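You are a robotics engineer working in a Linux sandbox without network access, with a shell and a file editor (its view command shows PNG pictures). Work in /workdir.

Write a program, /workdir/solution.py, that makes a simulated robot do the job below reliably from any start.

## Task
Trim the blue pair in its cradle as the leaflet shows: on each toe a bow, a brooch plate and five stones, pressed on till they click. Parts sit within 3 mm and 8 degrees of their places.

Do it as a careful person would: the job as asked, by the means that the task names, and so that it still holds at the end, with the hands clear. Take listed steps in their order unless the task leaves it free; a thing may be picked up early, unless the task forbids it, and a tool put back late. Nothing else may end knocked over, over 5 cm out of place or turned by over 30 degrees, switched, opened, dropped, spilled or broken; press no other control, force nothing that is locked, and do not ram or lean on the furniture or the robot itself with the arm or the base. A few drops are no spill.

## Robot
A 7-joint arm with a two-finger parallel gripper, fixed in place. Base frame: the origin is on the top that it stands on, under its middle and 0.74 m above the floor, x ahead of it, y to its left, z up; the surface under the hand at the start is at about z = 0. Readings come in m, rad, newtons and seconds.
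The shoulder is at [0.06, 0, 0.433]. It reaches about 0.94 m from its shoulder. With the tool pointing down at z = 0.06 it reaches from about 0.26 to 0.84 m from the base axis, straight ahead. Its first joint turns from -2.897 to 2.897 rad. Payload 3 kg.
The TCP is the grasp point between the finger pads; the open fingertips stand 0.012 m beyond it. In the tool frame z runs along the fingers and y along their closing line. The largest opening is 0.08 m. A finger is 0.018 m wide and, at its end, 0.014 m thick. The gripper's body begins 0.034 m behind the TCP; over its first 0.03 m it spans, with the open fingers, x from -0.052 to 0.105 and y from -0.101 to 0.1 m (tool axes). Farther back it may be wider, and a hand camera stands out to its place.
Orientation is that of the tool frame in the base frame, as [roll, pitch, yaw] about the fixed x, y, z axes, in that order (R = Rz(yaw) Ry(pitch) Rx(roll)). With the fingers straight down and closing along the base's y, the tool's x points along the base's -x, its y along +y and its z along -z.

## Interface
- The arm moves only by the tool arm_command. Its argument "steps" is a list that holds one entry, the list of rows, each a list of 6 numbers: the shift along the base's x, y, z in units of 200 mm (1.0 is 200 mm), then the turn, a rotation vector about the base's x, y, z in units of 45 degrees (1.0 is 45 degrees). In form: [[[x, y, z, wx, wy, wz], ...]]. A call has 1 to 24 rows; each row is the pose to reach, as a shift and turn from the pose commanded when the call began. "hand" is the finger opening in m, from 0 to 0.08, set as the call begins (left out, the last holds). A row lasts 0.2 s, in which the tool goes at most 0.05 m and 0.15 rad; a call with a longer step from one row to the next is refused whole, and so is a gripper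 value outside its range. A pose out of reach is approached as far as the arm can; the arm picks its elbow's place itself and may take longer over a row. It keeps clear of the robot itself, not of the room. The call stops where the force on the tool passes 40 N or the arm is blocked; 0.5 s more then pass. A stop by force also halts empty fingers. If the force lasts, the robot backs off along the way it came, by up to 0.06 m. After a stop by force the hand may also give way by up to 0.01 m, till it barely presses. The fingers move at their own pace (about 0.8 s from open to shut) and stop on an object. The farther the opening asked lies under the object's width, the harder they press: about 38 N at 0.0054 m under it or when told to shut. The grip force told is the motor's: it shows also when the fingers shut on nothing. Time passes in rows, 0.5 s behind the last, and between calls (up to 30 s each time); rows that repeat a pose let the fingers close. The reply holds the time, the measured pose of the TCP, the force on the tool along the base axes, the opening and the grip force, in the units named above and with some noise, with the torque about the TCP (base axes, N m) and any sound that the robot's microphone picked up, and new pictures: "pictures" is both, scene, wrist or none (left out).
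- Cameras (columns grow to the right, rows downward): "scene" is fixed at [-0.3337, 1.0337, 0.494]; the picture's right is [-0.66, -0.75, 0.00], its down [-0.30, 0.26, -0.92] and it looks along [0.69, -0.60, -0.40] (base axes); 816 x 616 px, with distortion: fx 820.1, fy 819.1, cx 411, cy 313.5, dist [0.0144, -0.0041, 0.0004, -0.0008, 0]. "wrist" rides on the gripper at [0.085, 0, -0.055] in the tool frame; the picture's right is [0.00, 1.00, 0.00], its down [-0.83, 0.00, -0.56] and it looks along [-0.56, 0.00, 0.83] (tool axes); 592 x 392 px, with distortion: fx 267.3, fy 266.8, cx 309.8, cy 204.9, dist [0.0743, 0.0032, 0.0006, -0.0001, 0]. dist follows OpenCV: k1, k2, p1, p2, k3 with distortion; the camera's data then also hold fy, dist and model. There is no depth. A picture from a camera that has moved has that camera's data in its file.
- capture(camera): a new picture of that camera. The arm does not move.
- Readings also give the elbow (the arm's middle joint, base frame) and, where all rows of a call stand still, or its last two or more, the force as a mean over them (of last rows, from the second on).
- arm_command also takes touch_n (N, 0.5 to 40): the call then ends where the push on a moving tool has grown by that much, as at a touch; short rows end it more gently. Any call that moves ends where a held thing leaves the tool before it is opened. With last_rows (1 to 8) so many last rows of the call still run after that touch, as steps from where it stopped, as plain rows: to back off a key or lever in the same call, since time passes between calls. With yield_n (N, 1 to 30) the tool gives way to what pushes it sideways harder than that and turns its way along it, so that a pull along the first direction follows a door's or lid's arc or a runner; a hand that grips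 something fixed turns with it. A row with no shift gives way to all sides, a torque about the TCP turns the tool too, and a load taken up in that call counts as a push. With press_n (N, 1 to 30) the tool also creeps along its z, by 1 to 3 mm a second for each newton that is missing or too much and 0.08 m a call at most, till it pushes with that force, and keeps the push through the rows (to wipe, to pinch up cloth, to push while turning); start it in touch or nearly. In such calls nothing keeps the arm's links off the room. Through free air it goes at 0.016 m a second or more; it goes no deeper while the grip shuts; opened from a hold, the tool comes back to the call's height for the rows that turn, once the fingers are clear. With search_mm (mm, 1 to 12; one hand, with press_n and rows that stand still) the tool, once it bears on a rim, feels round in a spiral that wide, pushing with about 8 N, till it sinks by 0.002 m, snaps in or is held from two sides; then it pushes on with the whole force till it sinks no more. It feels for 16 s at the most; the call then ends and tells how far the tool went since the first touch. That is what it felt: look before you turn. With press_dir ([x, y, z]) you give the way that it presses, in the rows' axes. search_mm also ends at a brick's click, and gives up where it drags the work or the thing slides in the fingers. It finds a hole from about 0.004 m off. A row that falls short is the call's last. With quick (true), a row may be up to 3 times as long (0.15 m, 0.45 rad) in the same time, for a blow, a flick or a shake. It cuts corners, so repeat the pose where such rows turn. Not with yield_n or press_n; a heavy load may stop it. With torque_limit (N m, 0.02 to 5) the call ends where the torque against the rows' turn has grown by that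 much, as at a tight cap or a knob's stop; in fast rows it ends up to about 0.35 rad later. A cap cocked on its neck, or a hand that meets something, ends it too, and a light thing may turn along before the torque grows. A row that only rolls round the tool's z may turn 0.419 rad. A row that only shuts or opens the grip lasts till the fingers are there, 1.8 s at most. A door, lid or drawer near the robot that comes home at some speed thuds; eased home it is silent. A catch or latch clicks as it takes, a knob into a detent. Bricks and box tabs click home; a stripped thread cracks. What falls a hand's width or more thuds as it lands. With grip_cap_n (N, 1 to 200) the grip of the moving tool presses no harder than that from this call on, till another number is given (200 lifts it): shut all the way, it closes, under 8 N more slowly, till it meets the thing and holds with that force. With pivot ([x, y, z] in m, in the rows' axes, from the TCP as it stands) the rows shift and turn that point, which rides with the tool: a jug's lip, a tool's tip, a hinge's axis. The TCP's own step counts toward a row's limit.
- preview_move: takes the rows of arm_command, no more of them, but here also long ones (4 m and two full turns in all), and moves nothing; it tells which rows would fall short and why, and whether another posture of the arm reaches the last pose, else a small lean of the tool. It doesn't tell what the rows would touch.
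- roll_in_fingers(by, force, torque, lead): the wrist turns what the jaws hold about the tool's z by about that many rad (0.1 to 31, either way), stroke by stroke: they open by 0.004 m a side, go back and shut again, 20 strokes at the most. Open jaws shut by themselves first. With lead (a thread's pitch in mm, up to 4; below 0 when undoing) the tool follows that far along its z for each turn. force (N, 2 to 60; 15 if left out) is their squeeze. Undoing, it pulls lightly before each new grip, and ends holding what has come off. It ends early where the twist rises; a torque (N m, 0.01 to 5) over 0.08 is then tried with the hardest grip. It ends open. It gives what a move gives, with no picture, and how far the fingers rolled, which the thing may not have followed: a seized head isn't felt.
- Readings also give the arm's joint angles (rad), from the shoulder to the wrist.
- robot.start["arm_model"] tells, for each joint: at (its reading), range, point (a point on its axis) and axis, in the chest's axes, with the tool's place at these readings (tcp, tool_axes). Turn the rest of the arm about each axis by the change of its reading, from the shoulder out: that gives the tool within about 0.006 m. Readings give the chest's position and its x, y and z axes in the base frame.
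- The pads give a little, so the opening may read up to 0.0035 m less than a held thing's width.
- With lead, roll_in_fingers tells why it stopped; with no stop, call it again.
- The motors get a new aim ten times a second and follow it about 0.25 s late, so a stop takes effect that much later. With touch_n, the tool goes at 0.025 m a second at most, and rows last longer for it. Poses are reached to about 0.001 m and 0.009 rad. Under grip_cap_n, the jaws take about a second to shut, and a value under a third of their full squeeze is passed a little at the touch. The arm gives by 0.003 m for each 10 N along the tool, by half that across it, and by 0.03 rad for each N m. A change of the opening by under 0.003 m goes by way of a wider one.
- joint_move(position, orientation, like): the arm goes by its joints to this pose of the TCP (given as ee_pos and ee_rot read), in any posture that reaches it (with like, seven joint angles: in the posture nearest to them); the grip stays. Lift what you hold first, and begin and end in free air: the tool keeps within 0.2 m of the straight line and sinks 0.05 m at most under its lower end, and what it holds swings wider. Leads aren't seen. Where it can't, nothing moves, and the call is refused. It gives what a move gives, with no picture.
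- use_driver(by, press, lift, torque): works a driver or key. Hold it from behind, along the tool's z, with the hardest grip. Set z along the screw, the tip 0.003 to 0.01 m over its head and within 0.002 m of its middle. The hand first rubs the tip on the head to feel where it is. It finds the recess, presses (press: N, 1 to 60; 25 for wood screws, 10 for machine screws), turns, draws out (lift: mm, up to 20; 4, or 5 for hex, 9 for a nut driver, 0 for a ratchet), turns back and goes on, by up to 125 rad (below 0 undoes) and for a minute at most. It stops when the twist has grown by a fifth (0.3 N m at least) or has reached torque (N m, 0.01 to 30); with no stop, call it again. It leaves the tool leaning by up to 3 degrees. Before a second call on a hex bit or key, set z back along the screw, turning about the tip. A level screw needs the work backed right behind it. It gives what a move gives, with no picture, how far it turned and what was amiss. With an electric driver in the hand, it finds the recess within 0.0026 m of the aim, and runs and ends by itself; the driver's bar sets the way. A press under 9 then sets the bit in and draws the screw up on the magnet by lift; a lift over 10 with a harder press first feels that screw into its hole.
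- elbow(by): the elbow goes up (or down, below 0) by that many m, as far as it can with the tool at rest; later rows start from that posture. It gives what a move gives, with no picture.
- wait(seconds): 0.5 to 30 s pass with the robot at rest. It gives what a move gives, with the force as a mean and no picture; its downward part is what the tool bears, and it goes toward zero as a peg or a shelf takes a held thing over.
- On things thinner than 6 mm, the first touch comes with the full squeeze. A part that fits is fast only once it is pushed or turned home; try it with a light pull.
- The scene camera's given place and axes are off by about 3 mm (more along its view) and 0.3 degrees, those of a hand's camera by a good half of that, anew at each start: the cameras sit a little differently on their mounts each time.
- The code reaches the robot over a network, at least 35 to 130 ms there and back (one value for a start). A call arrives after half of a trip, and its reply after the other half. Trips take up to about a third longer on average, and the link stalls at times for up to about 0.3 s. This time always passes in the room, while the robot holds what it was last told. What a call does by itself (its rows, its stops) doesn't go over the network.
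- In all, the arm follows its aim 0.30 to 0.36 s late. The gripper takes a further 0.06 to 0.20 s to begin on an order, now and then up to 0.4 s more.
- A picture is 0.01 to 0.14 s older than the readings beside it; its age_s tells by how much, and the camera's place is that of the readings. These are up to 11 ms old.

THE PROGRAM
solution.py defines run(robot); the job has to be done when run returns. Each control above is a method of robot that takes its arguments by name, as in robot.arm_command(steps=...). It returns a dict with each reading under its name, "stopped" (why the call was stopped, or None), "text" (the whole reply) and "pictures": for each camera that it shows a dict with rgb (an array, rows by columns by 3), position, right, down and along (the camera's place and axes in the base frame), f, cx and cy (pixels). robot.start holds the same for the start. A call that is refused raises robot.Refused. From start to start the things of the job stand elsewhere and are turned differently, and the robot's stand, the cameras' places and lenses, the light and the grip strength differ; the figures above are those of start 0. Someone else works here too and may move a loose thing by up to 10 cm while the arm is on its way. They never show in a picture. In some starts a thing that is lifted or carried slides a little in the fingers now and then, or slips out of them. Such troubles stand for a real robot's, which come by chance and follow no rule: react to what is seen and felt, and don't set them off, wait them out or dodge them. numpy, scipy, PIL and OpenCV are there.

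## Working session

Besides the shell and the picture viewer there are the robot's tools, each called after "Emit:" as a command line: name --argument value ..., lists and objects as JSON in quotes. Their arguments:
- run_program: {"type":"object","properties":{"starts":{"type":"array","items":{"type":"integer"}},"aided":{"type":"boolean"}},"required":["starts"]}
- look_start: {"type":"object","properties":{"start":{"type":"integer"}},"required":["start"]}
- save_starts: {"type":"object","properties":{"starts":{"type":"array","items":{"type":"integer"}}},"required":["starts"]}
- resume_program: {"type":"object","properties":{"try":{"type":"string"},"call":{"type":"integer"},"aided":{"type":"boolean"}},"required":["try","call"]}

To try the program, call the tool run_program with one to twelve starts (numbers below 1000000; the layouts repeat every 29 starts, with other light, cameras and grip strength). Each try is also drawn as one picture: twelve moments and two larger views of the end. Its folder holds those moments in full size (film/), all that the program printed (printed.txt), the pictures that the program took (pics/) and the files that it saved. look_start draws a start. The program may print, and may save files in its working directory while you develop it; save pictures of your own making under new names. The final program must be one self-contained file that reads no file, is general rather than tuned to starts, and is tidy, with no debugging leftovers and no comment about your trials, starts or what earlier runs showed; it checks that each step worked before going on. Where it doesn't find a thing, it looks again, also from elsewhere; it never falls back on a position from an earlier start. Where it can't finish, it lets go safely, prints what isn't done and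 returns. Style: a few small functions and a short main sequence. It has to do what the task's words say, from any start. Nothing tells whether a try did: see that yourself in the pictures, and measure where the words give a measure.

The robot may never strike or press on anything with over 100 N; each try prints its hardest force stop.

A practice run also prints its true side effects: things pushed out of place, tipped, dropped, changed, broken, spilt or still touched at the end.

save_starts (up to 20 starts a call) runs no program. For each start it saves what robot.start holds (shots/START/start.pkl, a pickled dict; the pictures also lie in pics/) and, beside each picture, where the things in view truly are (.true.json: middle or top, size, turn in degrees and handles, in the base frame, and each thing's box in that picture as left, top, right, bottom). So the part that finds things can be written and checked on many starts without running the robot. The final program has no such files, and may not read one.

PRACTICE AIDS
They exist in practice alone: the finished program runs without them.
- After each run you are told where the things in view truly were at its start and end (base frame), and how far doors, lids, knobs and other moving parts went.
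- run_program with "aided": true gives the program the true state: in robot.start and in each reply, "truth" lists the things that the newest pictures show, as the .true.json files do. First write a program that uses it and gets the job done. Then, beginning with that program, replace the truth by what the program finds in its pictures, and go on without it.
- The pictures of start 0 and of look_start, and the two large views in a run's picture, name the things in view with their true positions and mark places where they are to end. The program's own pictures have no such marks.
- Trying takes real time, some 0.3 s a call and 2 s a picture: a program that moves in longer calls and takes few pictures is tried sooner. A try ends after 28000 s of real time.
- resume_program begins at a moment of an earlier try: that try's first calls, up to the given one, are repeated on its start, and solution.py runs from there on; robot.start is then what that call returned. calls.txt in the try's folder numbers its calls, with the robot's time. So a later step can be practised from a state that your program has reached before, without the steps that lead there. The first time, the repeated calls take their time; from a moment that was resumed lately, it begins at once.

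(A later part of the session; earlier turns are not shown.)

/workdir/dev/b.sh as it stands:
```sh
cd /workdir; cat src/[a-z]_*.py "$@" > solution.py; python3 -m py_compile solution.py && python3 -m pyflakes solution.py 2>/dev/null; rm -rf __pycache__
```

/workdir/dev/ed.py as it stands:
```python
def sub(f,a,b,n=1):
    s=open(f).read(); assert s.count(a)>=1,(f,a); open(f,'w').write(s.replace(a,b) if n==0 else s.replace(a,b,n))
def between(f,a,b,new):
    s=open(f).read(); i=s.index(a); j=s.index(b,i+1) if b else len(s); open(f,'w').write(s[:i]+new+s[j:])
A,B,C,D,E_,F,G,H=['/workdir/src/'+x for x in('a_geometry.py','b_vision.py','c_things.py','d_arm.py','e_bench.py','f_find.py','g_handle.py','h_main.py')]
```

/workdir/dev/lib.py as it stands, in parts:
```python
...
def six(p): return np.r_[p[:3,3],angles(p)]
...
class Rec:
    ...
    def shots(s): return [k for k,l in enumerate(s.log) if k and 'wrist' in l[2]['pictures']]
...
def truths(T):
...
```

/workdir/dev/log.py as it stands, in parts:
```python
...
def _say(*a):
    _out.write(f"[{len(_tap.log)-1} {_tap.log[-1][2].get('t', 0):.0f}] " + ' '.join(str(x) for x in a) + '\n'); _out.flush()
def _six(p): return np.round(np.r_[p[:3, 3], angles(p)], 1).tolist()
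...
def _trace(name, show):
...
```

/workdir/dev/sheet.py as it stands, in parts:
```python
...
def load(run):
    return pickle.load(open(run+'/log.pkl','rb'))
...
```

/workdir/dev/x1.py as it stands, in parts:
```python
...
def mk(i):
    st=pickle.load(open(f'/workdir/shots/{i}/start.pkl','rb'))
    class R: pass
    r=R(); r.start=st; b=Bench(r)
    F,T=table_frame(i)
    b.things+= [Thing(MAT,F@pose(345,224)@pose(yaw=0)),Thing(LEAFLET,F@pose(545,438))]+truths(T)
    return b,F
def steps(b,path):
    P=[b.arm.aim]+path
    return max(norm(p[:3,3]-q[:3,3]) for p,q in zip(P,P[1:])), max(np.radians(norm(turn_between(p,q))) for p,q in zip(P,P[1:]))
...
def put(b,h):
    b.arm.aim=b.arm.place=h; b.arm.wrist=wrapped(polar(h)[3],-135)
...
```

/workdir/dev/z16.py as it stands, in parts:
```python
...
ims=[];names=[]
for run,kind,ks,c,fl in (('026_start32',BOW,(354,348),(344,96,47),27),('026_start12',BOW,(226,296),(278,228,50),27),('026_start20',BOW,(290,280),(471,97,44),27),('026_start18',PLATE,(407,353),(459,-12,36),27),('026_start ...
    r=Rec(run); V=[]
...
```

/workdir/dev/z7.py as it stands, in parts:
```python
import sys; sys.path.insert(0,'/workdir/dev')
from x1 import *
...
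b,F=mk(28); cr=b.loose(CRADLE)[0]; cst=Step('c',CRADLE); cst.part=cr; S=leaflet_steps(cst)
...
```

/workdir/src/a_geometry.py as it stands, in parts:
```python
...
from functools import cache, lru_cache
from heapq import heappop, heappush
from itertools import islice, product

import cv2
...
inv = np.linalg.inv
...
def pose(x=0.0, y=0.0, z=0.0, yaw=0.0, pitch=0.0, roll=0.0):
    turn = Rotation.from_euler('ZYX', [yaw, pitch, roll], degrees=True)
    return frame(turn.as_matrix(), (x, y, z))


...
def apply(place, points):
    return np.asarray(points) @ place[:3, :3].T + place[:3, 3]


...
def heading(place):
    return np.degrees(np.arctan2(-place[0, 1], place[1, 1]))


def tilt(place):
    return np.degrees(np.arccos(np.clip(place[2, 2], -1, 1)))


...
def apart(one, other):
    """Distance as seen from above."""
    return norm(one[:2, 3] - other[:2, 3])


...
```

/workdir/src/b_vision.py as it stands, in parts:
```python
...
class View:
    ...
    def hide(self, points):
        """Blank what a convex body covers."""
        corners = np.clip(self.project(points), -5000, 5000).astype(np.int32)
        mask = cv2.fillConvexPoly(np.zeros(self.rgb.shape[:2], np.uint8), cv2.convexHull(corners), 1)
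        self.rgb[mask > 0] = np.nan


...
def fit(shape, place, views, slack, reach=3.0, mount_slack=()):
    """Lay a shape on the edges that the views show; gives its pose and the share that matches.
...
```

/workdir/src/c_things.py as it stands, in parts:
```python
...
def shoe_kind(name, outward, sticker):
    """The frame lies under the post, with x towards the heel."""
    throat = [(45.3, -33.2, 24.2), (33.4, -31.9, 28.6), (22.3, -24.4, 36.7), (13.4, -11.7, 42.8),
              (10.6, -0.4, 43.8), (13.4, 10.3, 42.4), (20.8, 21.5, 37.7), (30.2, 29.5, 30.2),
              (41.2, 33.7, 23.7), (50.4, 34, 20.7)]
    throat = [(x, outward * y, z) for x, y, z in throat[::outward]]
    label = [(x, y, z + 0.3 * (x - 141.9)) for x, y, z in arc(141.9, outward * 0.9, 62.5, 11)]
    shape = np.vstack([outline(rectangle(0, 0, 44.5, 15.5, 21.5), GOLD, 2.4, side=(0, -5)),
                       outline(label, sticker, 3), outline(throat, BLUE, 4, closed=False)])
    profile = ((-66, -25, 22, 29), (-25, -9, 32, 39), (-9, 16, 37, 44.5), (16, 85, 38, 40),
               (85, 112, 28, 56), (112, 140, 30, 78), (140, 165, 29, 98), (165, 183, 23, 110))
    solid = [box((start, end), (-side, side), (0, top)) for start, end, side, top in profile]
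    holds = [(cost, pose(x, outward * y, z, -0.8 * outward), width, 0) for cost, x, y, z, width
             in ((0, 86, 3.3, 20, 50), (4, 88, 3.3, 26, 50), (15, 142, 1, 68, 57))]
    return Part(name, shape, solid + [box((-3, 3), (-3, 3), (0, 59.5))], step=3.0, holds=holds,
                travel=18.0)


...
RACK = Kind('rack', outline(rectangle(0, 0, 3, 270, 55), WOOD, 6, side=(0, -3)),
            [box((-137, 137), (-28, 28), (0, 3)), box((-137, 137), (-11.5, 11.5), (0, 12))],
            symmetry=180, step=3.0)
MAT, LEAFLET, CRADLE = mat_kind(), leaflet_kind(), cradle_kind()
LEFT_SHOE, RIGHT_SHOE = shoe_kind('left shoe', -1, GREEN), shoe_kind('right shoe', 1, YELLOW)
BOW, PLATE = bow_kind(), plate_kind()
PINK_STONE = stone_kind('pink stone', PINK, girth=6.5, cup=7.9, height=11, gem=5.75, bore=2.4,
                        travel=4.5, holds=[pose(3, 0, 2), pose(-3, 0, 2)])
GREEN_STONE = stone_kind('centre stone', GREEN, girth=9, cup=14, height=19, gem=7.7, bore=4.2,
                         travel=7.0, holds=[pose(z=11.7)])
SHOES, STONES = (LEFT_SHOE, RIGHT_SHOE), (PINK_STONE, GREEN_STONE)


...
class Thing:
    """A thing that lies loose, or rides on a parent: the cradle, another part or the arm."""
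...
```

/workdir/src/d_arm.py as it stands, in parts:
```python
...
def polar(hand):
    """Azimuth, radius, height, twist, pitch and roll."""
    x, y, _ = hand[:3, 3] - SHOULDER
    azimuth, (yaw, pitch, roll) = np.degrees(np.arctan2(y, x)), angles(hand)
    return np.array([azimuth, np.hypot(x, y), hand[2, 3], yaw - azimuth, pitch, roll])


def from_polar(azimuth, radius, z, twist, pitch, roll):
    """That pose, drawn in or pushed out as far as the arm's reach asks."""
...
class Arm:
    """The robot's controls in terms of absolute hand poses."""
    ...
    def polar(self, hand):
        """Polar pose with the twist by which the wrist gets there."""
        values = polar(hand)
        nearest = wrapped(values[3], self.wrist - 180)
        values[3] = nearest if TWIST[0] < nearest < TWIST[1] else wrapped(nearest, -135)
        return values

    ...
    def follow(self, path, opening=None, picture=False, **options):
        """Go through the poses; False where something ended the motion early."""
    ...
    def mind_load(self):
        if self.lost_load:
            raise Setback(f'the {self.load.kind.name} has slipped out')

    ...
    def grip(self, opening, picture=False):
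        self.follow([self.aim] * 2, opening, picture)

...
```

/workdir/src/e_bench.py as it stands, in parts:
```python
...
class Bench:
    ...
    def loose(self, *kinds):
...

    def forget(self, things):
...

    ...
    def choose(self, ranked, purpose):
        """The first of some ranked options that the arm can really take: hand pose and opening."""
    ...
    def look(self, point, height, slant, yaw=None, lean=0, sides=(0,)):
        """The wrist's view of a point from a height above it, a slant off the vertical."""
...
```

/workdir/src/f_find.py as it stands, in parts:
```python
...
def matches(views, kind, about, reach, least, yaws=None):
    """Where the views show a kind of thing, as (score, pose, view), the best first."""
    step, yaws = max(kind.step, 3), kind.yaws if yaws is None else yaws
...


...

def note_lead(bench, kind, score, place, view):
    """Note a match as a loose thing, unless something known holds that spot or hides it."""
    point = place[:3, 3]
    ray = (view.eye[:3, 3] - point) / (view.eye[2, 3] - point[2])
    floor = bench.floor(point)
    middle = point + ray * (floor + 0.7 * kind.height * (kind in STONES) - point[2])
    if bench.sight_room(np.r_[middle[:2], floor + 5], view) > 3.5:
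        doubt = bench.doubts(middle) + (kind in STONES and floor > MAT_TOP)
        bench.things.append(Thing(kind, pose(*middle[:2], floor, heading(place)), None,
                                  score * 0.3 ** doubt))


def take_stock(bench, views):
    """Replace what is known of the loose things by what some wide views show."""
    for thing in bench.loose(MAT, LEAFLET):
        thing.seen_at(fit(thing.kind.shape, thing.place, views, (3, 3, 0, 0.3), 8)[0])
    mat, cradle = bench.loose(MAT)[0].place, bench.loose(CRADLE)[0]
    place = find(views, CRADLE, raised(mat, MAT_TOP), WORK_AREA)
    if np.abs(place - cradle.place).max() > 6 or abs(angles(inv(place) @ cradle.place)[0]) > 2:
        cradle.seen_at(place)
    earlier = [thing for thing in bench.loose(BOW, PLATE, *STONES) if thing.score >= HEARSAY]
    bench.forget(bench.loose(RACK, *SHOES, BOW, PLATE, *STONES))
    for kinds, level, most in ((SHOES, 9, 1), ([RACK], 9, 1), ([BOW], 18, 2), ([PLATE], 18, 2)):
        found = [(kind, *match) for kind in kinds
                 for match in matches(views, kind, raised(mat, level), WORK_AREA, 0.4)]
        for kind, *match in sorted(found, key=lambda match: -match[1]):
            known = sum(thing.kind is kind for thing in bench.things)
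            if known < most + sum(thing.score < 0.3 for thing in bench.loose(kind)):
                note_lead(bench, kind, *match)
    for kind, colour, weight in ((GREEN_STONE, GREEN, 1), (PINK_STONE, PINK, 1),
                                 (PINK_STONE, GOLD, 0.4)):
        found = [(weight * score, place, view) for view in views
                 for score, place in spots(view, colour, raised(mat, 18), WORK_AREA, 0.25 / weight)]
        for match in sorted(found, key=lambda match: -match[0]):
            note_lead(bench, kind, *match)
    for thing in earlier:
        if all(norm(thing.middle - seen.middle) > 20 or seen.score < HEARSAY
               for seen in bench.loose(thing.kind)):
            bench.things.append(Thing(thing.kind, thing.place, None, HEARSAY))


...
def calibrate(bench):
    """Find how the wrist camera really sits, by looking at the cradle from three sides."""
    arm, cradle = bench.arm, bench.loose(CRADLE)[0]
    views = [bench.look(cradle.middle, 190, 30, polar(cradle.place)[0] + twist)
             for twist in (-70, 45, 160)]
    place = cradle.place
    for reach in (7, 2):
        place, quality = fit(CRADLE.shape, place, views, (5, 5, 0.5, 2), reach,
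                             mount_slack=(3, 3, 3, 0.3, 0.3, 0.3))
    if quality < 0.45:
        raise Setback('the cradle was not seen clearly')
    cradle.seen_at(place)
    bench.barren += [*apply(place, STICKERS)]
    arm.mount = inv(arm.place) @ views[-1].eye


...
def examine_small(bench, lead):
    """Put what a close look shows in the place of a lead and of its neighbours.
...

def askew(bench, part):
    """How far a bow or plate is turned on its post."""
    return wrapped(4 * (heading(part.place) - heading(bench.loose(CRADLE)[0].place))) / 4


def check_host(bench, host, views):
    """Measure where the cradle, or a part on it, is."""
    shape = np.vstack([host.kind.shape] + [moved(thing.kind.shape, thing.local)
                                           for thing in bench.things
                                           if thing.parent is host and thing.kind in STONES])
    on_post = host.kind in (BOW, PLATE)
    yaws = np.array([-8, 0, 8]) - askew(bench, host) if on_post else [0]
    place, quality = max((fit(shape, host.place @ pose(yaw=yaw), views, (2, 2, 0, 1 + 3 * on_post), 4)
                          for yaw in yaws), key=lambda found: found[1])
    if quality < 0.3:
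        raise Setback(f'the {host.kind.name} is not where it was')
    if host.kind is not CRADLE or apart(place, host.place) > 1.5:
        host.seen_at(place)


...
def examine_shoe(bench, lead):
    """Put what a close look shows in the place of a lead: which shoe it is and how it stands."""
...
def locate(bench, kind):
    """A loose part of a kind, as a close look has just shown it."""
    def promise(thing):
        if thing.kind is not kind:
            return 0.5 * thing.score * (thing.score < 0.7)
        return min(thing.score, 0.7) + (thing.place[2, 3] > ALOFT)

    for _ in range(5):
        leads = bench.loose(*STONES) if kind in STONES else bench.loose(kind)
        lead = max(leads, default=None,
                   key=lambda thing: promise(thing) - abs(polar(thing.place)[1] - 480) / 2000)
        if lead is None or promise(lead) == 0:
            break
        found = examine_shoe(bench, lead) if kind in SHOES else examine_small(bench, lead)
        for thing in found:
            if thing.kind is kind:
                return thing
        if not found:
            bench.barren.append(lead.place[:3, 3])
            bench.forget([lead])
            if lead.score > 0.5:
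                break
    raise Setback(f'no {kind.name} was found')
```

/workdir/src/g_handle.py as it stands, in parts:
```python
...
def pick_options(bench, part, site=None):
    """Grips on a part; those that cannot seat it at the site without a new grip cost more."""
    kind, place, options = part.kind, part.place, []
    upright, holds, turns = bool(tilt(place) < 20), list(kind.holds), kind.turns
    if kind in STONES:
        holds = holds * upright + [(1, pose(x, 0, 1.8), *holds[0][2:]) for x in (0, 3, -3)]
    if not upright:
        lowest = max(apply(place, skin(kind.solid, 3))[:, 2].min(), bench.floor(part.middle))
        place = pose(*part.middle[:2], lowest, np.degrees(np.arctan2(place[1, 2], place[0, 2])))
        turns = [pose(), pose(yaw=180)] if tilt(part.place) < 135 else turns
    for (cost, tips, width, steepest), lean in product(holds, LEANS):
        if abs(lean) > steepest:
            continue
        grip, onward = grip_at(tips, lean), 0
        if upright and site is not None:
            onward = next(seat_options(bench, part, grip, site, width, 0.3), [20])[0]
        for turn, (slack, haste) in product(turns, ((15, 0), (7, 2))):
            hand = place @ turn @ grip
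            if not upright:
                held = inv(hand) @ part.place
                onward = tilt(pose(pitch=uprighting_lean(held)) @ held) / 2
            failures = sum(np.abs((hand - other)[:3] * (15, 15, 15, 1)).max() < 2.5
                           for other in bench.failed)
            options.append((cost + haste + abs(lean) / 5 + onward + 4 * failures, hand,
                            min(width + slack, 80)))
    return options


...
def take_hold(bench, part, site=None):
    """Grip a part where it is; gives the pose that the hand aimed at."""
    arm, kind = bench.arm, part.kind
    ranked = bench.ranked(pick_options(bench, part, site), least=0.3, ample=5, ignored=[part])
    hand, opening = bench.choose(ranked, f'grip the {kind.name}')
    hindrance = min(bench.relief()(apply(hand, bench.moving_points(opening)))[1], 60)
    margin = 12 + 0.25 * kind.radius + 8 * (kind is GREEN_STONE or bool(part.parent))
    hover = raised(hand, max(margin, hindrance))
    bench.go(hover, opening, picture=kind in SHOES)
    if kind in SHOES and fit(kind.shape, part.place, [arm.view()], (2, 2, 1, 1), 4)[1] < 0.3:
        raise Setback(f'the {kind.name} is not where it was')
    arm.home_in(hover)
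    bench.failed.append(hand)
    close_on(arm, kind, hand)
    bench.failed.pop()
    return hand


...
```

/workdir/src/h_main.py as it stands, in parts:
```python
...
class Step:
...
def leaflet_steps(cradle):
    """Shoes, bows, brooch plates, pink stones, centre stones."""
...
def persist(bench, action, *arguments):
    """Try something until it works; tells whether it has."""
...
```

```bash
cd /workdir; cat > dev/e29.py <<'EOF'
import sys; sys.path.insert(0,'/workdir/dev')
from ed import *
sub(C,'''    profile = ((-66, -25, 22, 29), (-25, -9, 32, 39), (-9, 16, 37, 44.5), (16, 85, 38, 40),
               (85, 112, 28, 56), (112, 140, 30, 78), (140, 165, 29, 98), (165, 183, 23, 110))
''','''    profile = ((-67, -52, 12, 18), (-52, -38, 18, 24), (-38, -25, 23, 29), (-25, -9, 32, 39),
               (-9, 16, 37, 44.5), (16, 85, 38, 40), (85, 112, 28, 56), (112, 140, 30, 78),
               (140, 165, 29, 98), (165, 183, 23, 110))
''')
sub(C,'''SHOES, STONES = (LEFT_SHOE, RIGHT_SHOE), (PINK_STONE, GREEN_STONE)
''','''SHOES, FLATS, STONES = (LEFT_SHOE, RIGHT_SHOE), (BOW, PLATE), (PINK_STONE, GREEN_STONE)
''')
sub(F,'bench.loose(BOW, PLATE, *STONES)','bench.loose(*FLATS, *STONES)')
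sub(F,'bench.loose(RACK, *SHOES, BOW, PLATE, *STONES)','bench.loose(RACK, *SHOES, *FLATS, *STONES)')
sub(F,'host.kind in (BOW, PLATE)','host.kind in FLATS')
sub(F,'''def note_lead(''','''def views_round(bench, point, height, slant):
    azimuth = polar(pose(*point))[0]
    return [bench.look(point, height, slant, azimuth + twist) for twist in (-70, 45, 160)]


def towards_camera(view, point, rise):
    """The point that is so much higher on the same line of sight."""
    ray = view.eye[:3, 3] - point
    return point + ray * rise / ray[2]


def note_lead(''')
sub(F,'''    ray = (view.eye[:3, 3] - point) / (view.eye[2, 3] - point[2])
    floor = bench.floor(point)
    middle = point + ray * (floor + 0.7 * kind.height * (kind in STONES) - point[2])
''','''    floor = bench.floor(point)
    middle = towards_camera(view, point, floor + 0.7 * kind.height * (kind in STONES) - point[2])
''')
sub(F,'''    views = [bench.look(cradle.middle, 190, 30, polar(cradle.place)[0] + twist)
             for twist in (-70, 45, 160)]
''','''    views = views_round(bench, cradle.middle, 190, 30)
''')
sub(F,'''def askew(''','''def leaning_pose(views, kind, point):
    """The pose, at any height and tilt, that fits a part best near a point, and how well."""
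    seeds = [pose(*towards_camera(view, place[:3, 3], rise), heading(place), pitch, roll)
             for _, place, view in matches(views, kind, pose(*point), (80, 80), 0.25)[:5]
             for rise in (-10, 0, 10, 20)
             for pitch, roll in ((0, 0), (30, 0), (-30, 0), (0, 30), (0, -30))]
    fits = [(pose(*point), 0)] + [fit(kind.shape, seed, views, (5, 5, 5, 8, 12, 12), 7)
                                  for seed in seeds]
    return max((fit(kind.shape, place, views, (3, 3, 3, 5, 8, 8), 4)
                for place, _ in nlargest(8, fits, key=itemgetter(1))), key=itemgetter(1))


def examine_flat(bench, lead):
    """Like examine_small; a bow or plate that does not lie level is looked at from three sides."""
    kind, found = lead.kind, examine_small(bench, lead)
    if any(thing.score > 1.55 for thing in found):
        return found
    point = np.r_[lead.middle[:2], bench.floor(lead.middle) + 12]
    views = views_round(bench, point, 140, 12)
    for view, thing in product(views, bench.things):
        for corners in thing.kind.corners if thing.kind in FLATS and thing.parent else ():
            view.hide(apply(thing.place, corners))
    place, quality = leaning_pose(views, kind, point)
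    if quality < 0.55:
        return found
    bench.forget([thing for thing in bench.loose(kind) if apart(thing.place, place) < 25])
    bench.things.append(Thing(kind, place, None, 1 + quality))
    return bench.things[-1:]


def askew(''')
sub(F,"key=lambda found: found[1])","key=itemgetter(1))")
sub(A,'from heapq import heappop, heappush\nfrom itertools import islice, product\n','from heapq import heappop, heappush, nlargest\nfrom itertools import chain, islice, product\nfrom operator import itemgetter\n')
sub(F,'''    for _ in range(5):
        leads''','''    examine = examine_shoe if kind in SHOES else examine_flat if kind in FLATS else examine_small
    for _ in range(5):
        leads''')
sub(F,"examine_shoe(bench, lead) if kind in SHOES else examine_small(bench, lead)","examine(bench, lead)")
sub(G,"upright, holds, turns = bool(tilt(place) < 20), list(kind.holds), kind.turns","""upright, holds, turns = bool(kind not in STONES or tilt(place) < 20), list(kind.holds), kind.turns""")
sub(G,"        if abs(lean) > steepest:\n","        if abs(lean) > steepest + tilt(place) * (steepest > 0):\n")
sub(G,"cost + haste + abs(lean) / 5 + onward","cost + haste + tilt(hand) / 5 + onward")
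sub(G,'''    ranked = bench.ranked(pick_options(bench, part, site), least=0.3, ample=5, ignored=[part])
    hand, opening = bench.choose(ranked, f'grip the {kind.name}')
''','''    options, leaning = pick_options(bench, part, site), kind in FLATS and tilt(part.place) > 8
    ranked = chain(*(bench.ranked(options, least, ample=5, ignored=[part])
                     for least in ((0.3, -4) if leaning else (0.3,))))
    hand, opening = bench.choose(ranked, f'grip the {kind.name}')
''')
EOF
python3 dev/e29.py; python3 dev/z7.py | tail -4; cat > dev/z18.py <<'EOF'
import sys; sys.path.insert(0,'/workdir/dev')
from x1 import *
for run,kind,k,P in (('026_start32',BOW,354,(343.6,96.6,48,93.8,24.9,20.8)),('026_start12',BOW,226,(277.6,228.3,49.7,27.1,7.5,-29.7)),('026_start20',BOW,290,(469,96.5,43.4,135.2,23,16.6)),('026_start18',PLATE,407,(460.6,-10.4,41.2,53.3,31.2,0)),('026_start10',PLATE,383,(422.9,512.2,21.4,19.5,24.1,0))):
    r=Rec(run); b,F=mk(int(run[9:])%29); b.things[3:]=[]
    TT=truths(r.log[r.shots()[-1]][2]['truth']); cr=[t for t in TT if t.kind is CRADLE][0]; b.things.append(cr); cst=Step('c',CRADLE); cst.part=cr; S=leaflet_steps(cst)
    for s in S[:3 if kind is BOW else 5]: s.part=Thing(s.kind,s.slot,s.host.part); b.things.append(s.part)
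    p=Thing(kind,pose(*P)@pose(z=-3.5)); b.things.append(p); put(b,from_polar(polar(p.place)[0],450,200,45,0,0)); site=S[3 if kind is BOW else 5].site
    O=pick_options(b,p,site)
    for least in (0.3,-4,-8):
        o=next(b.ranked(O,least,5,ignored=[p]),None); print(run,least,o and (round(o[0]),six(inv(p.place)@o[1]),round(tilt(o[1])),o[2]))
EOF
python3 dev/z18.py
```

```text
[664.7 325.3  58.   75.    0.    0. ]
the centre stone did not go home
[ 484.4  194.5    9.  -165.     0.     0. ]
[400. 200.  60.  -0.   0.   0.]
026_start32 0.3 None
026_start32 -4 (51, array([  0. ,   0.4,  15.4, -90. ,  15. ,   0. ]), 43, 22)
026_start32 -8 (51, array([  0. ,   0.4,  15.4, -90. ,  15. ,   0. ]), 43, 22)
026_start12 0.3 None
026_start12 -4 (57, array([  0. ,   0.3,  16.4, -90. ,  32. ,   0. ]), 8, 22)
026_start12 -8 (55, array([  0. ,   0.3,  16.4, -90. ,  32. ,   0. ]), 8, 30)
026_start20 0.3 (16, array([  0.5,   0. ,  16. ,  -0. , -22. ,  -0. ]), 15, 80)
026_start20 -4 (16, array([  0.5,   0. ,  16. ,  -0. , -22. ,  -0. ]), 15, 80)
026_start20 -8 (16, array([  0.5,   0. ,  16. ,  -0. , -22. ,  -0. ]), 15, 80)
026_start18 0.3 None
026_start18 -4 None
026_start18 -8 None
026_start10 0.3 (6, array([ 0. ,  0. ,  9.8, -0. ,  0. ,  0. ]), 24, 52)
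026_start10 -4 (6, array([ 0. ,  0. ,  9.8, -0. ,  0. ,  0. ]), 24, 52)
026_start10 -8 (6, array([ 0. ,  0. ,  9.8, -0. ,  0. ,  0. ]), 24, 52)
```

```bash
cd /workdir; cat > dev/inject3.py <<'EOF'


_rng = np.random.default_rng()
_P = {'left shoe': 0.25, 'right shoe': 0.25, 'bow': 0.7, 'brooch plate': 0.7, 'pink stone': 0, 'centre stone': 0}
_drops = {}
_travel = Arm.travel
def _tr(self, path, opening=None, picture=False):
    if self.load and picture and len(path) > 6 and _drops.get(self.load.kind.name, 0) < 2 and _rng.random() < _P[self.load.kind.name]:
        k = int(_rng.integers(1, len(path) - 1)); _drops[self.load.kind.name] = _drops.get(self.load.kind.name, 0) + 1
        self.follow(path[:k]); _say('DROP', self.load.kind.name, _six(self.load.place), k, len(path))
        self.follow(path[k:k + 2], min(80, self.width + 4)); self.grip(0); self.mind_load()
        path = path[k + 1:]
    _travel(self, path, opening, picture)
Arm.travel = _tr
ATTEMPTS = 6
_trace('leaning_pose', lambda r, v, k, p: (k.name, _six(r[0]), round(tilt(r[0])), round(float(r[1]), 2)))
def trim(bench, steps):
    stage = steps[:6]
    while any(step.part is None for step in stage):
        if not persist(bench, do_step, stage):
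            return [step.name for step in stage if step.part is None]
    return []
EOF
sh dev/b.sh dev/log.py dev/inject3.py
```

```text
(no output)
```

Emit:
run_program --starts '[59,61,63,65,67,69,71,73,79,84,86]' --aided true

```text
start 59: the program ran to its end; ended at 1442 s after 546 calls; force stops 0; side effects: none; picture: runs/030_start59/film.png
truly, at the start (base frame, m): shoe cradle middle [0.341, 0.278, 0.027], turned 87.0 degrees; blue left shoe middle [0.362, -0.172, 0.063], turned -76.0 degrees; blue right shoe middle [0.524, 0.03, 0.06], turned -97.0 degrees; white bow middle [0.23, 0.58, 0.024], turned -90.0 degrees; gold brooch plate middle [0.373, 0.58, 0.025], turned -90.0 degrees; white bow middle [0.298, 0.58, 0.024], turned -90.0 degrees; gold brooch plate middle [0.447, 0.58, 0.025], turned -90.0 degrees; pink stone middle [0.472, 0.446, 0.015], turned -56.0 degrees; pink stone middle [0.438, 0.675, 0.015], turned 102.0 degrees; pink stone middle [0.267, 0.425, 0.015], turned -57.0 degrees; pink stone middle [0.193, 0.421, 0.015], turned -161.0 degrees; green centre stone middle [0.135, 0.415, 0.009], turned -86.0 degrees; pink stone middle [0.288, 0.661, 0.015], turned 36.0 degrees; pink stone middle [0.176, 0.31, 0.015], turned -101.0 degrees; pink stone middle [0.508, 0.429, 0.015], turned -75.0 degrees; pink stone middle [0.345, 0.654, 0.015], turned 118.0 degrees
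truly, at the end (base frame, m): shoe cradle middle [0.341, 0.278, 0.027], turned 87.0 degrees; blue left shoe middle [0.346, 0.333, 0.081], turned -94.0 degrees; blue right shoe middle [0.339, 0.223, 0.081], turned -93.0 degrees; white bow middle [0.402, 0.329, 0.075], turned -96.0 degrees; gold brooch plate middle [0.401, 0.329, 0.077], turned -5.0 degrees; white bow middle [0.396, 0.22, 0.077], turned -93.0 degrees; gold brooch plate middle [0.406, 0.247, 0.079], turned -13.0 degrees; pink stone middle [0.472, 0.446, 0.015], turned -56.0 degrees; pink stone middle [0.438, 0.675, 0.015], turned 102.0 degrees; pink stone middle [0.267, 0.425, 0.015], turned -57.0 degrees; pink stone middle [0.193, 0.421, 0.015], turned -161.0 degrees; green centre stone middle [0.135, 0.415, 0.009], turned -86.0 degrees; pink stone middle [0.288, 0.661, 0.015], turned 36.0 degrees; pink stone middle [0.204, 0.476, 0.015], turned -71.0 degrees; pink stone middle [0.508, 0.429, 0.015], turned -75.0 degrees; pink stone middle [0.345, 0.654, 0.015], turned 118.0 degrees
Not done: brooch plate on the right shoe
cpu 757 calls 547

start 61: the program ran to its end; ended at 868 s after 385 calls; force stops 0; side effects: none; picture: runs/030_start61/film.png
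truly, at the start (base frame, m): shoe cradle middle [0.395, -0.001, 0.027], turned -171.0 degrees; blue left shoe middle [0.424, -0.347, 0.063], turned -79.0 degrees; blue right shoe middle [0.369, -0.2, 0.063], turned 90.0 degrees; white bow middle [0.23, 0.38, 0.024], turned -90.0 degrees; gold brooch plate middle [0.373, 0.38, 0.025], turned -90.0 degrees; white bow middle [0.298, 0.38, 0.024], turned -90.0 degrees; gold brooch plate middle [0.447, 0.38, 0.025], turned -90.0 degrees; pink stone middle [0.318, 0.477, 0.015], turned 79.0 degrees; pink stone middle [0.311, 0.25, 0.015], turned -147.0 degrees; pink stone middle [0.407, 0.246, 0.015], turned -77.0 degrees; pink stone middle [0.405, 0.197, 0.015], turned 73.0 degrees; green centre stone middle [0.173, 0.322, 0.018], turned 80.0 degrees; pink stone middle [0.518, 0.291, 0.015], turned 48.0 degrees; pink stone middle [0.229, 0.323, 0.015], turned -17.0 degrees; pink stone middle [0.225, 0.217, 0.015], turned -16.0 degrees; pink stone middle [0.451, 0.445, 0.015], turned 162.0 degrees
truly, at the end (base frame, m): shoe cradle middle [0.395, -0.001, 0.027], turned -171.0 degrees; blue left shoe middle [0.338, -0.008, 0.081], turned 9.0 degrees; blue right shoe middle [0.449, 0.008, 0.081], turned 10.0 degrees; white bow middle [0.439, 0.064, 0.075], turned -171.0 degrees; gold brooch plate middle [0.329, 0.047, 0.082], turned -171.0 degrees; white bow middle [0.329, 0.047, 0.075], turned 10.0 degrees; gold brooch plate middle [0.439, 0.064, 0.082], turned -81.0 degrees; pink stone middle [0.318, 0.477, 0.015], turned 79.0 degrees; pink stone middle [0.311, 0.25, 0.015], turned -147.0 degrees; pink stone middle [0.407, 0.246, 0.015], turned -77.0 degrees; pink stone middle [0.405, 0.197, 0.015], turned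 73.0 degrees; green centre stone middle [0.173, 0.322, 0.018], turned 80.0 degrees; pink stone middle [0.518, 0.291, 0.015], turned 48.0 degrees; pink stone middle [0.229, 0.323, 0.015], turned -17.0 degrees; pink stone middle [0.225, 0.217, 0.015], turned -16.0 degrees; pink stone middle [0.451, 0.445, 0.015], turned 162.0 degrees
Both shoes are trimmed.
cpu 395 calls 386

start 63: the program ran to its end; ended at 702 s after 284 calls; force stops 0; side effects: none; picture: runs/030_start63/film.png
truly, at the start (base frame, m): shoe cradle middle [0.375, 0.27, 0.027], turned -90.0 degrees; blue left shoe middle [0.369, -0.065, 0.063], turned 90.0 degrees; blue right shoe middle [0.368, 0.05, 0.063], turned 90.0 degrees; white bow middle [0.23, 0.63, 0.024], turned -90.0 degrees; gold brooch plate middle [0.373, 0.63, 0.025], turned -90.0 degrees; white bow middle [0.298, 0.63, 0.024], turned -90.0 degrees; gold brooch plate middle [0.447, 0.63, 0.025], turned -90.0 degrees; pink stone middle [0.452, 0.448, 0.015], turned 97.0 degrees; pink stone middle [0.253, 0.447, 0.015], turned -151.0 degrees; pink stone middle [0.405, 0.439, 0.015], turned 178.0 degrees; pink stone middle [0.356, 0.716, 0.015], turned -53.0 degrees; green centre stone middle [0.175, 0.444, 0.018], turned -161.0 degrees; pink stone middle [0.5, 0.408, 0.015], turned 24.0 degrees; pink stone middle [0.444, 0.543, 0.015], turned -42.0 degrees; pink stone middle [0.304, 0.693, 0.015], turned -83.0 degrees; pink stone middle [0.172, 0.589, 0.015], turned 55.0 degrees
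truly, at the end (base frame, m): shoe cradle middle [0.375, 0.27, 0.027], turned -90.0 degrees; blue left shoe middle [0.376, 0.216, 0.081], turned 90.0 degrees; blue right shoe middle [0.375, 0.326, 0.081], turned 90.0 degrees; white bow middle [0.32, 0.217, 0.075], turned -88.0 degrees; gold brooch plate middle [0.32, 0.216, 0.082], turned 2.0 degrees; white bow middle [0.318, 0.327, 0.075], turned -90.0 degrees; gold brooch plate middle [0.318, 0.326, 0.082], turned 0.0 degrees; pink stone middle [0.452, 0.448, 0.015], turned 97.0 degrees; pink stone middle [0.253, 0.447, 0.015], turned -151.0 degrees; pink stone middle [0.405, 0.439, 0.015], turned 178.0 degrees; pink stone middle [0.356, 0.716, 0.015], turned -53.0 degrees; green centre stone middle [0.175, 0.444, 0.018], turned -161.0 degrees; pink stone middle [0.204, 0.405, 0.015], turned 113.0 degrees; pink stone middle [0.444, 0.543, 0.015], turned -42.0 degrees; pink stone middle [0.304, 0.693, 0.015], turned -83.0 degrees; pink stone middle [0.172, 0.589, 0.015], turned 55.0 degrees
Both shoes are trimmed.
cpu 322 calls 285

start 65: the program ran to its end; ended at 788 s after 312 calls; force stops 0; side effects: none; picture: runs/030_start65/film.png
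truly, at the start (base frame, m): shoe cradle middle [0.375, 0.22, 0.027], turned -90.0 degrees; blue left shoe middle [0.369, -0.115, 0.063], turned 90.0 degrees; blue right shoe middle [0.368, 0.0, 0.063], turned 90.0 degrees; white bow middle [0.23, 0.58, 0.024], turned -90.0 degrees; gold brooch plate middle [0.373, 0.58, 0.025], turned -90.0 degrees; white bow middle [0.298, 0.58, 0.024], turned -90.0 degrees; gold brooch plate middle [0.447, 0.58, 0.025], turned -90.0 degrees; pink stone middle [0.244, 0.436, 0.015], turned 21.0 degrees; pink stone middle [0.186, 0.432, 0.015], turned -121.0 degrees; pink stone middle [0.468, 0.474, 0.015], turned 28.0 degrees; pink stone middle [0.43, 0.396, 0.015], turned 67.0 degrees; green centre stone middle [0.473, 0.408, 0.018], turned -95.0 degrees; pink stone middle [0.494, 0.366, 0.015], turned -116.0 degrees; pink stone middle [0.186, 0.27, 0.015], turned -10.0 degrees; pink stone middle [0.298, 0.366, 0.015], turned -128.0 degrees; pink stone middle [0.22, 0.658, 0.015], turned 112.0 degrees
truly, at the end (base frame, m): shoe cradle middle [0.375, 0.22, 0.027], turned -90.0 degrees; blue left shoe middle [0.373, 0.164, 0.081], turned 91.0 degrees; blue right shoe middle [0.373, 0.276, 0.081], turned 89.0 degrees; white bow middle [0.317, 0.163, 0.075], turned -89.0 degrees; gold brooch plate middle [0.317, 0.163, 0.082], turned 2.0 degrees; white bow middle [0.317, 0.277, 0.075], turned -90.0 degrees; gold brooch plate middle [0.317, 0.277, 0.082], turned 0.0 degrees; pink stone middle [0.244, 0.436, 0.015], turned 21.0 degrees; pink stone middle [0.186, 0.432, 0.015], turned -121.0 degrees; pink stone middle [0.468, 0.474, 0.015], turned 28.0 degrees; pink stone middle [0.43, 0.396, 0.015], turned 67.0 degrees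; green centre stone middle [0.473, 0.408, 0.018], turned -95.0 degrees; pink stone middle [0.289, 0.448, 0.015], turned -101.0 degrees; pink stone middle [0.186, 0.27, 0.015], turned -10.0 degrees; pink stone middle [0.298, 0.366, 0.015], turned -128.0 degrees; pink stone middle [0.22, 0.658, 0.015], turned 112.0 degrees
Both shoes are trimmed.
cpu 431 calls 313

start 67: the program ran to its end; ended at 648 s after 239 calls; force stops 0; side effects: none; picture: runs/030_start67/film.png
truly, at the start (base frame, m): shoe cradle middle [0.375, 0.27, 0.027], turned -90.0 degrees; blue left shoe middle [0.332, -0.043, 0.063], turned 90.0 degrees; blue right shoe middle [0.368, 0.05, 0.063], turned 90.0 degrees; white bow middle [0.23, 0.63, 0.024], turned -90.0 degrees; gold brooch plate middle [0.373, 0.63, 0.025], turned -90.0 degrees; white bow middle [0.298, 0.63, 0.024], turned -90.0 degrees; gold brooch plate middle [0.447, 0.63, 0.025], turned -90.0 degrees; pink stone middle [0.308, 0.699, 0.015], turned 97.0 degrees; pink stone middle [0.278, 0.723, 0.015], turned -15.0 degrees; pink stone middle [0.225, 0.489, 0.015], turned 113.0 degrees; pink stone middle [0.358, 0.709, 0.015], turned -80.0 degrees; green centre stone middle [0.499, 0.439, 0.018], turned -166.0 degrees; pink stone middle [0.436, 0.495, 0.015], turned -70.0 degrees; pink stone middle [0.163, 0.678, 0.015], turned -5.0 degrees; pink stone middle [0.507, 0.5, 0.015], turned -33.0 degrees; pink stone middle [0.262, 0.443, 0.015], turned 55.0 degrees
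truly, at the end (base frame, m): shoe cradle middle [0.375, 0.27, 0.027], turned -90.0 degrees; blue left shoe middle [0.374, 0.216, 0.081], turned 90.0 degrees; blue right shoe middle [0.431, 0.122, 0.059], turned 11.0 degrees; white bow middle [0.23, 0.63, 0.024], turned -90.0 degrees; gold brooch plate middle [0.373, 0.63, 0.025], turned -90.0 degrees; white bow middle [0.298, 0.63, 0.024], turned -90.0 degrees; gold brooch plate middle [0.447, 0.63, 0.025], turned -90.0 degrees; pink stone middle [0.308, 0.699, 0.015], turned 97.0 degrees; pink stone middle [0.278, 0.723, 0.015], turned -15.0 degrees; pink stone middle [0.225, 0.489, 0.015], turned 113.0 degrees; pink stone middle [0.358, 0.709, 0.015], turned -80.0 degrees; green centre stone middle [0.499, 0.439, 0.018], turned -166.0 degrees; pink stone middle [0.436, 0.495, 0.015], turned -70.0 degrees; pink stone middle [0.163, 0.678, 0.015], turned -5.0 degrees; pink stone middle [0.507, 0.5, 0.015], turned -33.0 degrees; pink stone middle [0.262, 0.443, 0.015], turned 55.0 degrees
Not done: right shoe, bow on the left shoe, bow on the right shoe, bro
cpu 428 calls 240

start 69: the program ran to its end; ended at 964 s after 354 calls; force stops 0; side effects: none; picture: runs/030_start69/film.png
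truly, at the start (base frame, m): shoe cradle middle [0.375, 0.22, 0.027], turned -90.0 degrees; blue left shoe middle [0.35, -0.172, 0.063], turned -78.0 degrees; blue right shoe middle [0.368, 0.0, 0.063], turned 90.0 degrees; white bow middle [0.23, 0.58, 0.024], turned -90.0 degrees; gold brooch plate middle [0.373, 0.58, 0.025], turned -90.0 degrees; white bow middle [0.298, 0.58, 0.024], turned -90.0 degrees; gold brooch plate middle [0.447, 0.58, 0.025], turned -90.0 degrees; pink stone middle [0.32, 0.463, 0.015], turned -58.0 degrees; pink stone middle [0.197, 0.385, 0.015], turned 135.0 degrees; pink stone middle [0.257, 0.38, 0.015], turned 106.0 degrees; pink stone middle [0.399, 0.457, 0.015], turned -139.0 degrees; green centre stone middle [0.379, 0.07, 0.018], turned -109.0 degrees; pink stone middle [0.447, 0.378, 0.015], turned -54.0 degrees; pink stone middle [0.455, 0.426, 0.015], turned 28.0 degrees; pink stone middle [-0.005, 0.374, 0.006], turned 93.0 degrees; pink stone middle [0.397, 0.394, 0.015], turned -111.0 degrees
truly, at the end (base frame, m): shoe cradle middle [0.375, 0.22, 0.027], turned -90.0 degrees; blue left shoe middle [0.376, 0.162, 0.081], turned 91.0 degrees; blue right shoe middle [0.374, 0.275, 0.081], turned 90.0 degrees; white bow middle [0.32, 0.161, 0.075], turned -90.0 degrees; gold brooch plate middle [0.375, 0.388, 0.019], turned -49.0 degrees; white bow middle [0.317, 0.275, 0.075], turned -89.0 degrees; gold brooch plate middle [0.447, 0.58, 0.025], turned -90.0 degrees; pink stone middle [0.32, 0.463, 0.015], turned -58.0 degrees; pink stone middle [0.197, 0.385, 0.015], turned 135.0 degrees; pink stone middle [0.257, 0.38, 0.015], turned 106.0 degrees; pink stone middle [0.399, 0.457, 0.015], turned -139.0 degrees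; pink stone middle [0.447, 0.378, 0.015], turned -54.0 degrees; pink stone middle [0.455, 0.426, 0.015], turned 28.0 degrees; pink stone middle [-0.005, 0.374, 0.006], turned 93.0 degrees; pink stone middle [0.397, 0.394, 0.015], turned -111.0 degrees; green centre stone middle [0.481, 0.359, 0.018], turned 134.0 degrees
Not done: brooch plate on the left shoe, brooch plate on the right sho
cpu 566 calls 355

start 71: the program ran to its end; ended at 780 s after 322 calls; force stops 0; side effects: none; picture: runs/030_start71/film.png
truly, at the start (base frame, m): shoe cradle middle [0.375, 0.22, 0.027], turned -90.0 degrees; blue left shoe middle [0.378, -0.165, 0.063], turned 95.0 degrees; blue right shoe middle [0.368, 0.0, 0.063], turned 90.0 degrees; white bow middle [0.23, 0.58, 0.024], turned -90.0 degrees; gold brooch plate middle [0.373, 0.58, 0.025], turned -90.0 degrees; white bow middle [0.298, 0.58, 0.024], turned -90.0 degrees; gold brooch plate middle [0.447, 0.58, 0.025], turned -90.0 degrees; pink stone middle [0.339, 0.456, 0.015], turned -64.0 degrees; pink stone middle [0.126, 0.438, 0.007], turned -90.0 degrees; pink stone middle [0.437, 0.68, 0.015], turned 134.0 degrees; pink stone middle [0.225, 0.647, 0.015], turned -15.0 degrees; green centre stone middle [0.344, 0.375, 0.018], turned -66.0 degrees; pink stone middle [0.171, 0.547, 0.015], turned 9.0 degrees; pink stone middle [0.453, 0.43, 0.015], turned 74.0 degrees; pink stone middle [0.494, 0.378, 0.015], turned -178.0 degrees; pink stone middle [0.211, 0.192, 0.015], turned 42.0 degrees
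truly, at the end (base frame, m): shoe cradle middle [0.375, 0.22, 0.027], turned -90.0 degrees; blue left shoe middle [0.374, 0.164, 0.081], turned 90.0 degrees; blue right shoe middle [0.375, 0.277, 0.081], turned 90.0 degrees; white bow middle [0.318, 0.277, 0.075], turned -90.0 degrees; gold brooch plate middle [0.318, 0.164, 0.082], turned 180.0 degrees; white bow middle [0.318, 0.164, 0.075], turned -90.0 degrees; gold brooch plate middle [0.319, 0.277, 0.082], turned -89.0 degrees; pink stone middle [0.339, 0.456, 0.015], turned -64.0 degrees; pink stone middle [0.126, 0.438, 0.007], turned -90.0 degrees; pink stone middle [0.437, 0.68, 0.015], turned 134.0 degrees; pink stone middle [0.225, 0.647, 0.015], turned -15.0 degrees; green centre stone middle [0.344, 0.375, 0.018], turned -66.0 degrees; pink stone middle [0.171, 0.547, 0.015], turned 9.0 degrees; pink stone middle [0.453, 0.43, 0.015], turned 74.0 degrees; pink stone middle [0.494, 0.378, 0.015], turned -178.0 degrees; pink stone middle [0.261, 0.42, 0.015], turned 117.0 degrees
Both shoes are trimmed.
cpu 330 calls 323

start 73: the program ran to its end; ended at 848 s after 344 calls; force stops 0; side effects: none; picture: runs/030_start73/film.png
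truly, at the start (base frame, m): shoe cradle middle [0.415, -0.096, 0.027], turned -126.0 degrees; blue left shoe middle [0.179, -0.342, 0.063], turned 45.0 degrees; blue right shoe middle [0.26, -0.261, 0.063], turned 45.0 degrees; white bow middle [0.573, 0.247, 0.024], turned -135.0 degrees; gold brooch plate middle [0.674, 0.146, 0.025], turned -135.0 degrees; white bow middle [0.621, 0.199, 0.024], turned -135.0 degrees; gold brooch plate middle [0.726, 0.094, 0.025], turned -135.0 degrees; pink stone middle [0.503, 0.143, 0.015], turned -121.0 degrees; pink stone middle [0.446, 0.147, 0.015], turned -138.0 degrees; pink stone middle [0.602, 0.022, 0.015], turned -84.0 degrees; pink stone middle [0.688, 0.006, 0.015], turned -148.0 degrees; green centre stone middle [0.361, 0.122, 0.018], turned -99.0 degrees; pink stone middle [0.43, 0.229, 0.006], turned 108.0 degrees; pink stone middle [0.485, 0.286, 0.006], turned 97.0 degrees; pink stone middle [0.489, 0.234, 0.015], turned 16.0 degrees; pink stone middle [0.784, 0.158, 0.015], turned 79.0 degrees
truly, at the end (base frame, m): shoe cradle middle [0.415, -0.096, 0.027], turned -126.0 degrees; blue left shoe middle [0.381, -0.14, 0.081], turned 54.0 degrees; blue right shoe middle [0.447, -0.05, 0.081], turned 54.0 degrees; white bow middle [0.402, -0.017, 0.075], turned -126.0 degrees; gold brooch plate middle [0.335, -0.106, 0.082], turned -36.0 degrees; white bow middle [0.336, -0.107, 0.075], turned -127.0 degrees; gold brooch plate middle [0.402, -0.017, 0.082], turned -125.0 degrees; pink stone middle [0.503, 0.143, 0.015], turned -121.0 degrees; pink stone middle [0.444, 0.146, 0.015], turned -139.0 degrees; pink stone middle [0.602, 0.022, 0.015], turned -84.0 degrees; pink stone middle [0.688, 0.006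, 0.015], turned -148.0 degrees; green centre stone middle [0.361, 0.122, 0.018], turned -99.0 degrees; pink stone middle [0.43, 0.229, 0.006], turned 108.0 degrees; pink stone middle [0.485, 0.286, 0.006], turned 97.0 degrees; pink stone middle [0.489, 0.234, 0.015], turned 16.0 degrees; pink stone middle [0.784, 0.158, 0.015], turned 79.0 degrees
Both shoes are trimmed.
cpu 509 calls 345

start 79: the program ran to its end; ended at 1070 s after 394 calls; force stops 0; side effects: none; picture: runs/030_start79/film.png
truly, at the start (base frame, m): shoe cradle middle [0.375, 0.32, 0.027], turned -90.0 degrees; blue left shoe middle [0.368, -0.015, 0.063], turned 90.0 degrees; blue right shoe middle [0.368, 0.1, 0.063], turned 90.0 degrees; white bow middle [0.23, 0.68, 0.024], turned -90.0 degrees; gold brooch plate middle [0.373, 0.68, 0.025], turned -90.0 degrees; white bow middle [0.298, 0.68, 0.024], turned -90.0 degrees; gold brooch plate middle [0.447, 0.68, 0.025], turned -90.0 degrees; pink stone middle [0.316, 0.601, 0.015], turned -8.0 degrees; pink stone middle [0.271, 0.618, 0.015], turned 127.0 degrees; pink stone middle [0.418, 0.624, 0.015], turned -65.0 degrees; pink stone middle [0.147, 0.466, 0.006], turned 38.0 degrees; green centre stone middle [0.352, 0.548, 0.018], turned 9.0 degrees; pink stone middle [0.207, 0.454, 0.015], turned -5.0 degrees; pink stone middle [0.505, 0.557, 0.015], turned -84.0 degrees; pink stone middle [0.458, 0.569, 0.015], turned -176.0 degrees; pink stone middle [0.516, 0.456, 0.015], turned 68.0 degrees
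truly, at the end (base frame, m): shoe cradle middle [0.375, 0.32, 0.027], turned -90.0 degrees; blue left shoe middle [0.373, 0.265, 0.081], turned 90.0 degrees; blue right shoe middle [0.373, 0.376, 0.081], turned 90.0 degrees; white bow middle [0.317, 0.265, 0.075], turned -90.0 degrees; gold brooch plate middle [0.229, 0.265, 0.022], turned -90.0 degrees; white bow middle [0.317, 0.376, 0.075], turned -88.0 degrees; gold brooch plate middle [0.447, 0.68, 0.025], turned -90.0 degrees; pink stone middle [0.316, 0.601, 0.015], turned -8.0 degrees; pink stone middle [0.418, 0.624, 0.015], turned -65.0 degrees; pink stone middle [0.147, 0.466, 0.006], turned 38.0 degrees; green centre stone middle [0.352, 0.548, 0.018], turned 9.0 degrees; pink stone middle [0.207, 0.454, 0.015], turned -5.0 degrees; pink stone middle [0.505, 0.557, 0.015], turned -84.0 degrees; pink stone middle [0.458, 0.569, 0.015], turned -176.0 degrees; pink stone middle [0.26, 0.484, 0.015], turned 159.0 degrees; green centre stone middle [0.212, 0.521, 0.018], turned 80.0 degrees
Not done: brooch plate on the left shoe, brooch plate on the right sho
cpu 601 calls 395

start 84: the program ran to its end; ended at 680 s after 218 calls; force stops 0; side effects: none; picture: runs/030_start84/film.png
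truly, at the start (base frame, m): shoe cradle middle [0.491, -0.039, 0.027], turned -135.0 degrees; blue left shoe middle [0.23, -0.318, 0.063], turned 36.0 degrees; blue right shoe middle [0.363, -0.244, 0.063], turned -125.0 degrees; white bow middle [0.644, 0.318, 0.024], turned -135.0 degrees; gold brooch plate middle [0.745, 0.217, 0.025], turned -135.0 degrees; white bow middle [0.692, 0.27, 0.024], turned -135.0 degrees; gold brooch plate middle [0.797, 0.165, 0.025], turned -135.0 degrees; pink stone middle [0.857, 0.235, 0.015], turned -40.0 degrees; pink stone middle [0.637, 0.124, 0.015], turned 121.0 degrees; pink stone middle [0.474, 0.273, 0.006], turned -146.0 degrees; pink stone middle [0.702, 0.044, 0.015], turned 172.0 degrees; green centre stone middle [0.398, 0.124, 0.018], turned 83.0 degrees; pink stone middle [0.648, 0.058, 0.015], turned 79.0 degrees; pink stone middle [0.367, 0.073, 0.015], turned 26.0 degrees; pink stone middle [0.679, 0.027, 0.015], turned 144.0 degrees; pink stone middle [0.577, 0.141, 0.015], turned -14.0 degrees
truly, at the end (base frame, m): shoe cradle middle [0.491, -0.039, 0.027], turned -135.0 degrees; blue left shoe middle [0.45, -0.078, 0.081], turned 44.0 degrees; blue right shoe middle [0.529, 0.001, 0.081], turned 45.0 degrees; white bow middle [0.411, -0.038, 0.075], turned -136.0 degrees; gold brooch plate middle [0.745, 0.217, 0.025], turned -135.0 degrees; white bow middle [0.588, 0.128, 0.012], turned -135.0 degrees; gold brooch plate middle [0.797, 0.165, 0.025], turned -135.0 degrees; pink stone middle [0.857, 0.235, 0.015], turned -40.0 degrees; pink stone middle [0.637, 0.124, 0.015], turned 121.0 degrees; pink stone middle [0.474, 0.273, 0.006], turned -146.0 degrees; pink stone middle [0.702, 0.044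, 0.015], turned 172.0 degrees; green centre stone middle [0.398, 0.124, 0.018], turned 83.0 degrees; pink stone middle [0.707, 0.128, 0.015], turned 80.0 degrees; pink stone middle [0.367, 0.073, 0.015], turned 26.0 degrees; pink stone middle [0.679, 0.027, 0.015], turned 144.0 degrees; pink stone middle [0.577, 0.141, 0.015], turned -14.0 degrees
Not done: bow on the right shoe, brooch plate on the left shoe, brooch
cpu 510 calls 219

start 86: the program ran to its end; ended at 809 s after 268 calls; force stops 0; side effects: none; picture: runs/030_start86/film.png
truly, at the start (base frame, m): shoe cradle middle [0.562, 0.032, 0.027], turned -135.0 degrees; blue left shoe middle [0.349, -0.276, 0.063], turned 53.0 degrees; blue right shoe middle [0.395, -0.062, 0.063], turned 51.0 degrees; white bow middle [0.714, 0.389, 0.024], turned -135.0 degrees; gold brooch plate middle [0.815, 0.288, 0.025], turned -135.0 degrees; white bow middle [0.762, 0.341, 0.024], turned -135.0 degrees; gold brooch plate middle [0.868, 0.235, 0.025], turned -135.0 degrees; pink stone middle [0.409, 0.136, 0.015], turned 75.0 degrees; pink stone middle [0.651, 0.421, 0.015], turned -148.0 degrees; pink stone middle [0.762, 0.027, 0.015], turned 13.0 degrees; pink stone middle [0.788, 0.099, 0.015], turned -102.0 degrees; green centre stone middle [0.532, 0.384, 0.009], turned -128.0 degrees; pink stone middle [0.823, 0.153, 0.015], turned -123.0 degrees; pink stone middle [0.514, 0.265, 0.015], turned 35.0 degrees; pink stone middle [0.587, 0.267, 0.015], turned 39.0 degrees; pink stone middle [0.552, 0.273, 0.015], turned 134.0 degrees
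truly, at the end (base frame, m): shoe cradle middle [0.562, 0.032, 0.027], turned -135.0 degrees; blue left shoe middle [0.523, -0.006, 0.081], turned 45.0 degrees; blue right shoe middle [0.601, 0.072, 0.081], turned 45.0 degrees; white bow middle [0.505, -0.006, 0.049], turned -116.0 degrees; gold brooch plate middle [0.815, 0.288, 0.025], turned -135.0 degrees; white bow middle [0.762, 0.341, 0.024], turned -135.0 degrees; gold brooch plate middle [0.868, 0.235, 0.025], turned -135.0 degrees; pink stone middle [0.409, 0.136, 0.015], turned 75.0 degrees; pink stone middle [0.651, 0.421, 0.015], turned -148.0 degrees; pink stone middle [0.491, 0.201, 0.015], turned -1.0 degrees; pink stone middle [0.788, 0.099, 0.015], turned -102.0 degrees; green centre stone middle [0.532, 0.384, 0.009], turned -128.0 degrees; pink stone middle [0.823, 0.153, 0.015], turned -123.0 degrees; pink stone middle [0.514, 0.265, 0.015], turned 35.0 degrees; pink stone middle [0.587, 0.267, 0.015], turned 39.0 degrees; pink stone middle [0.552, 0.273, 0.015], turned 134.0 degrees
Not done: bow on the left shoe, bow on the right shoe, brooch plate on
cpu 549 calls 269
```

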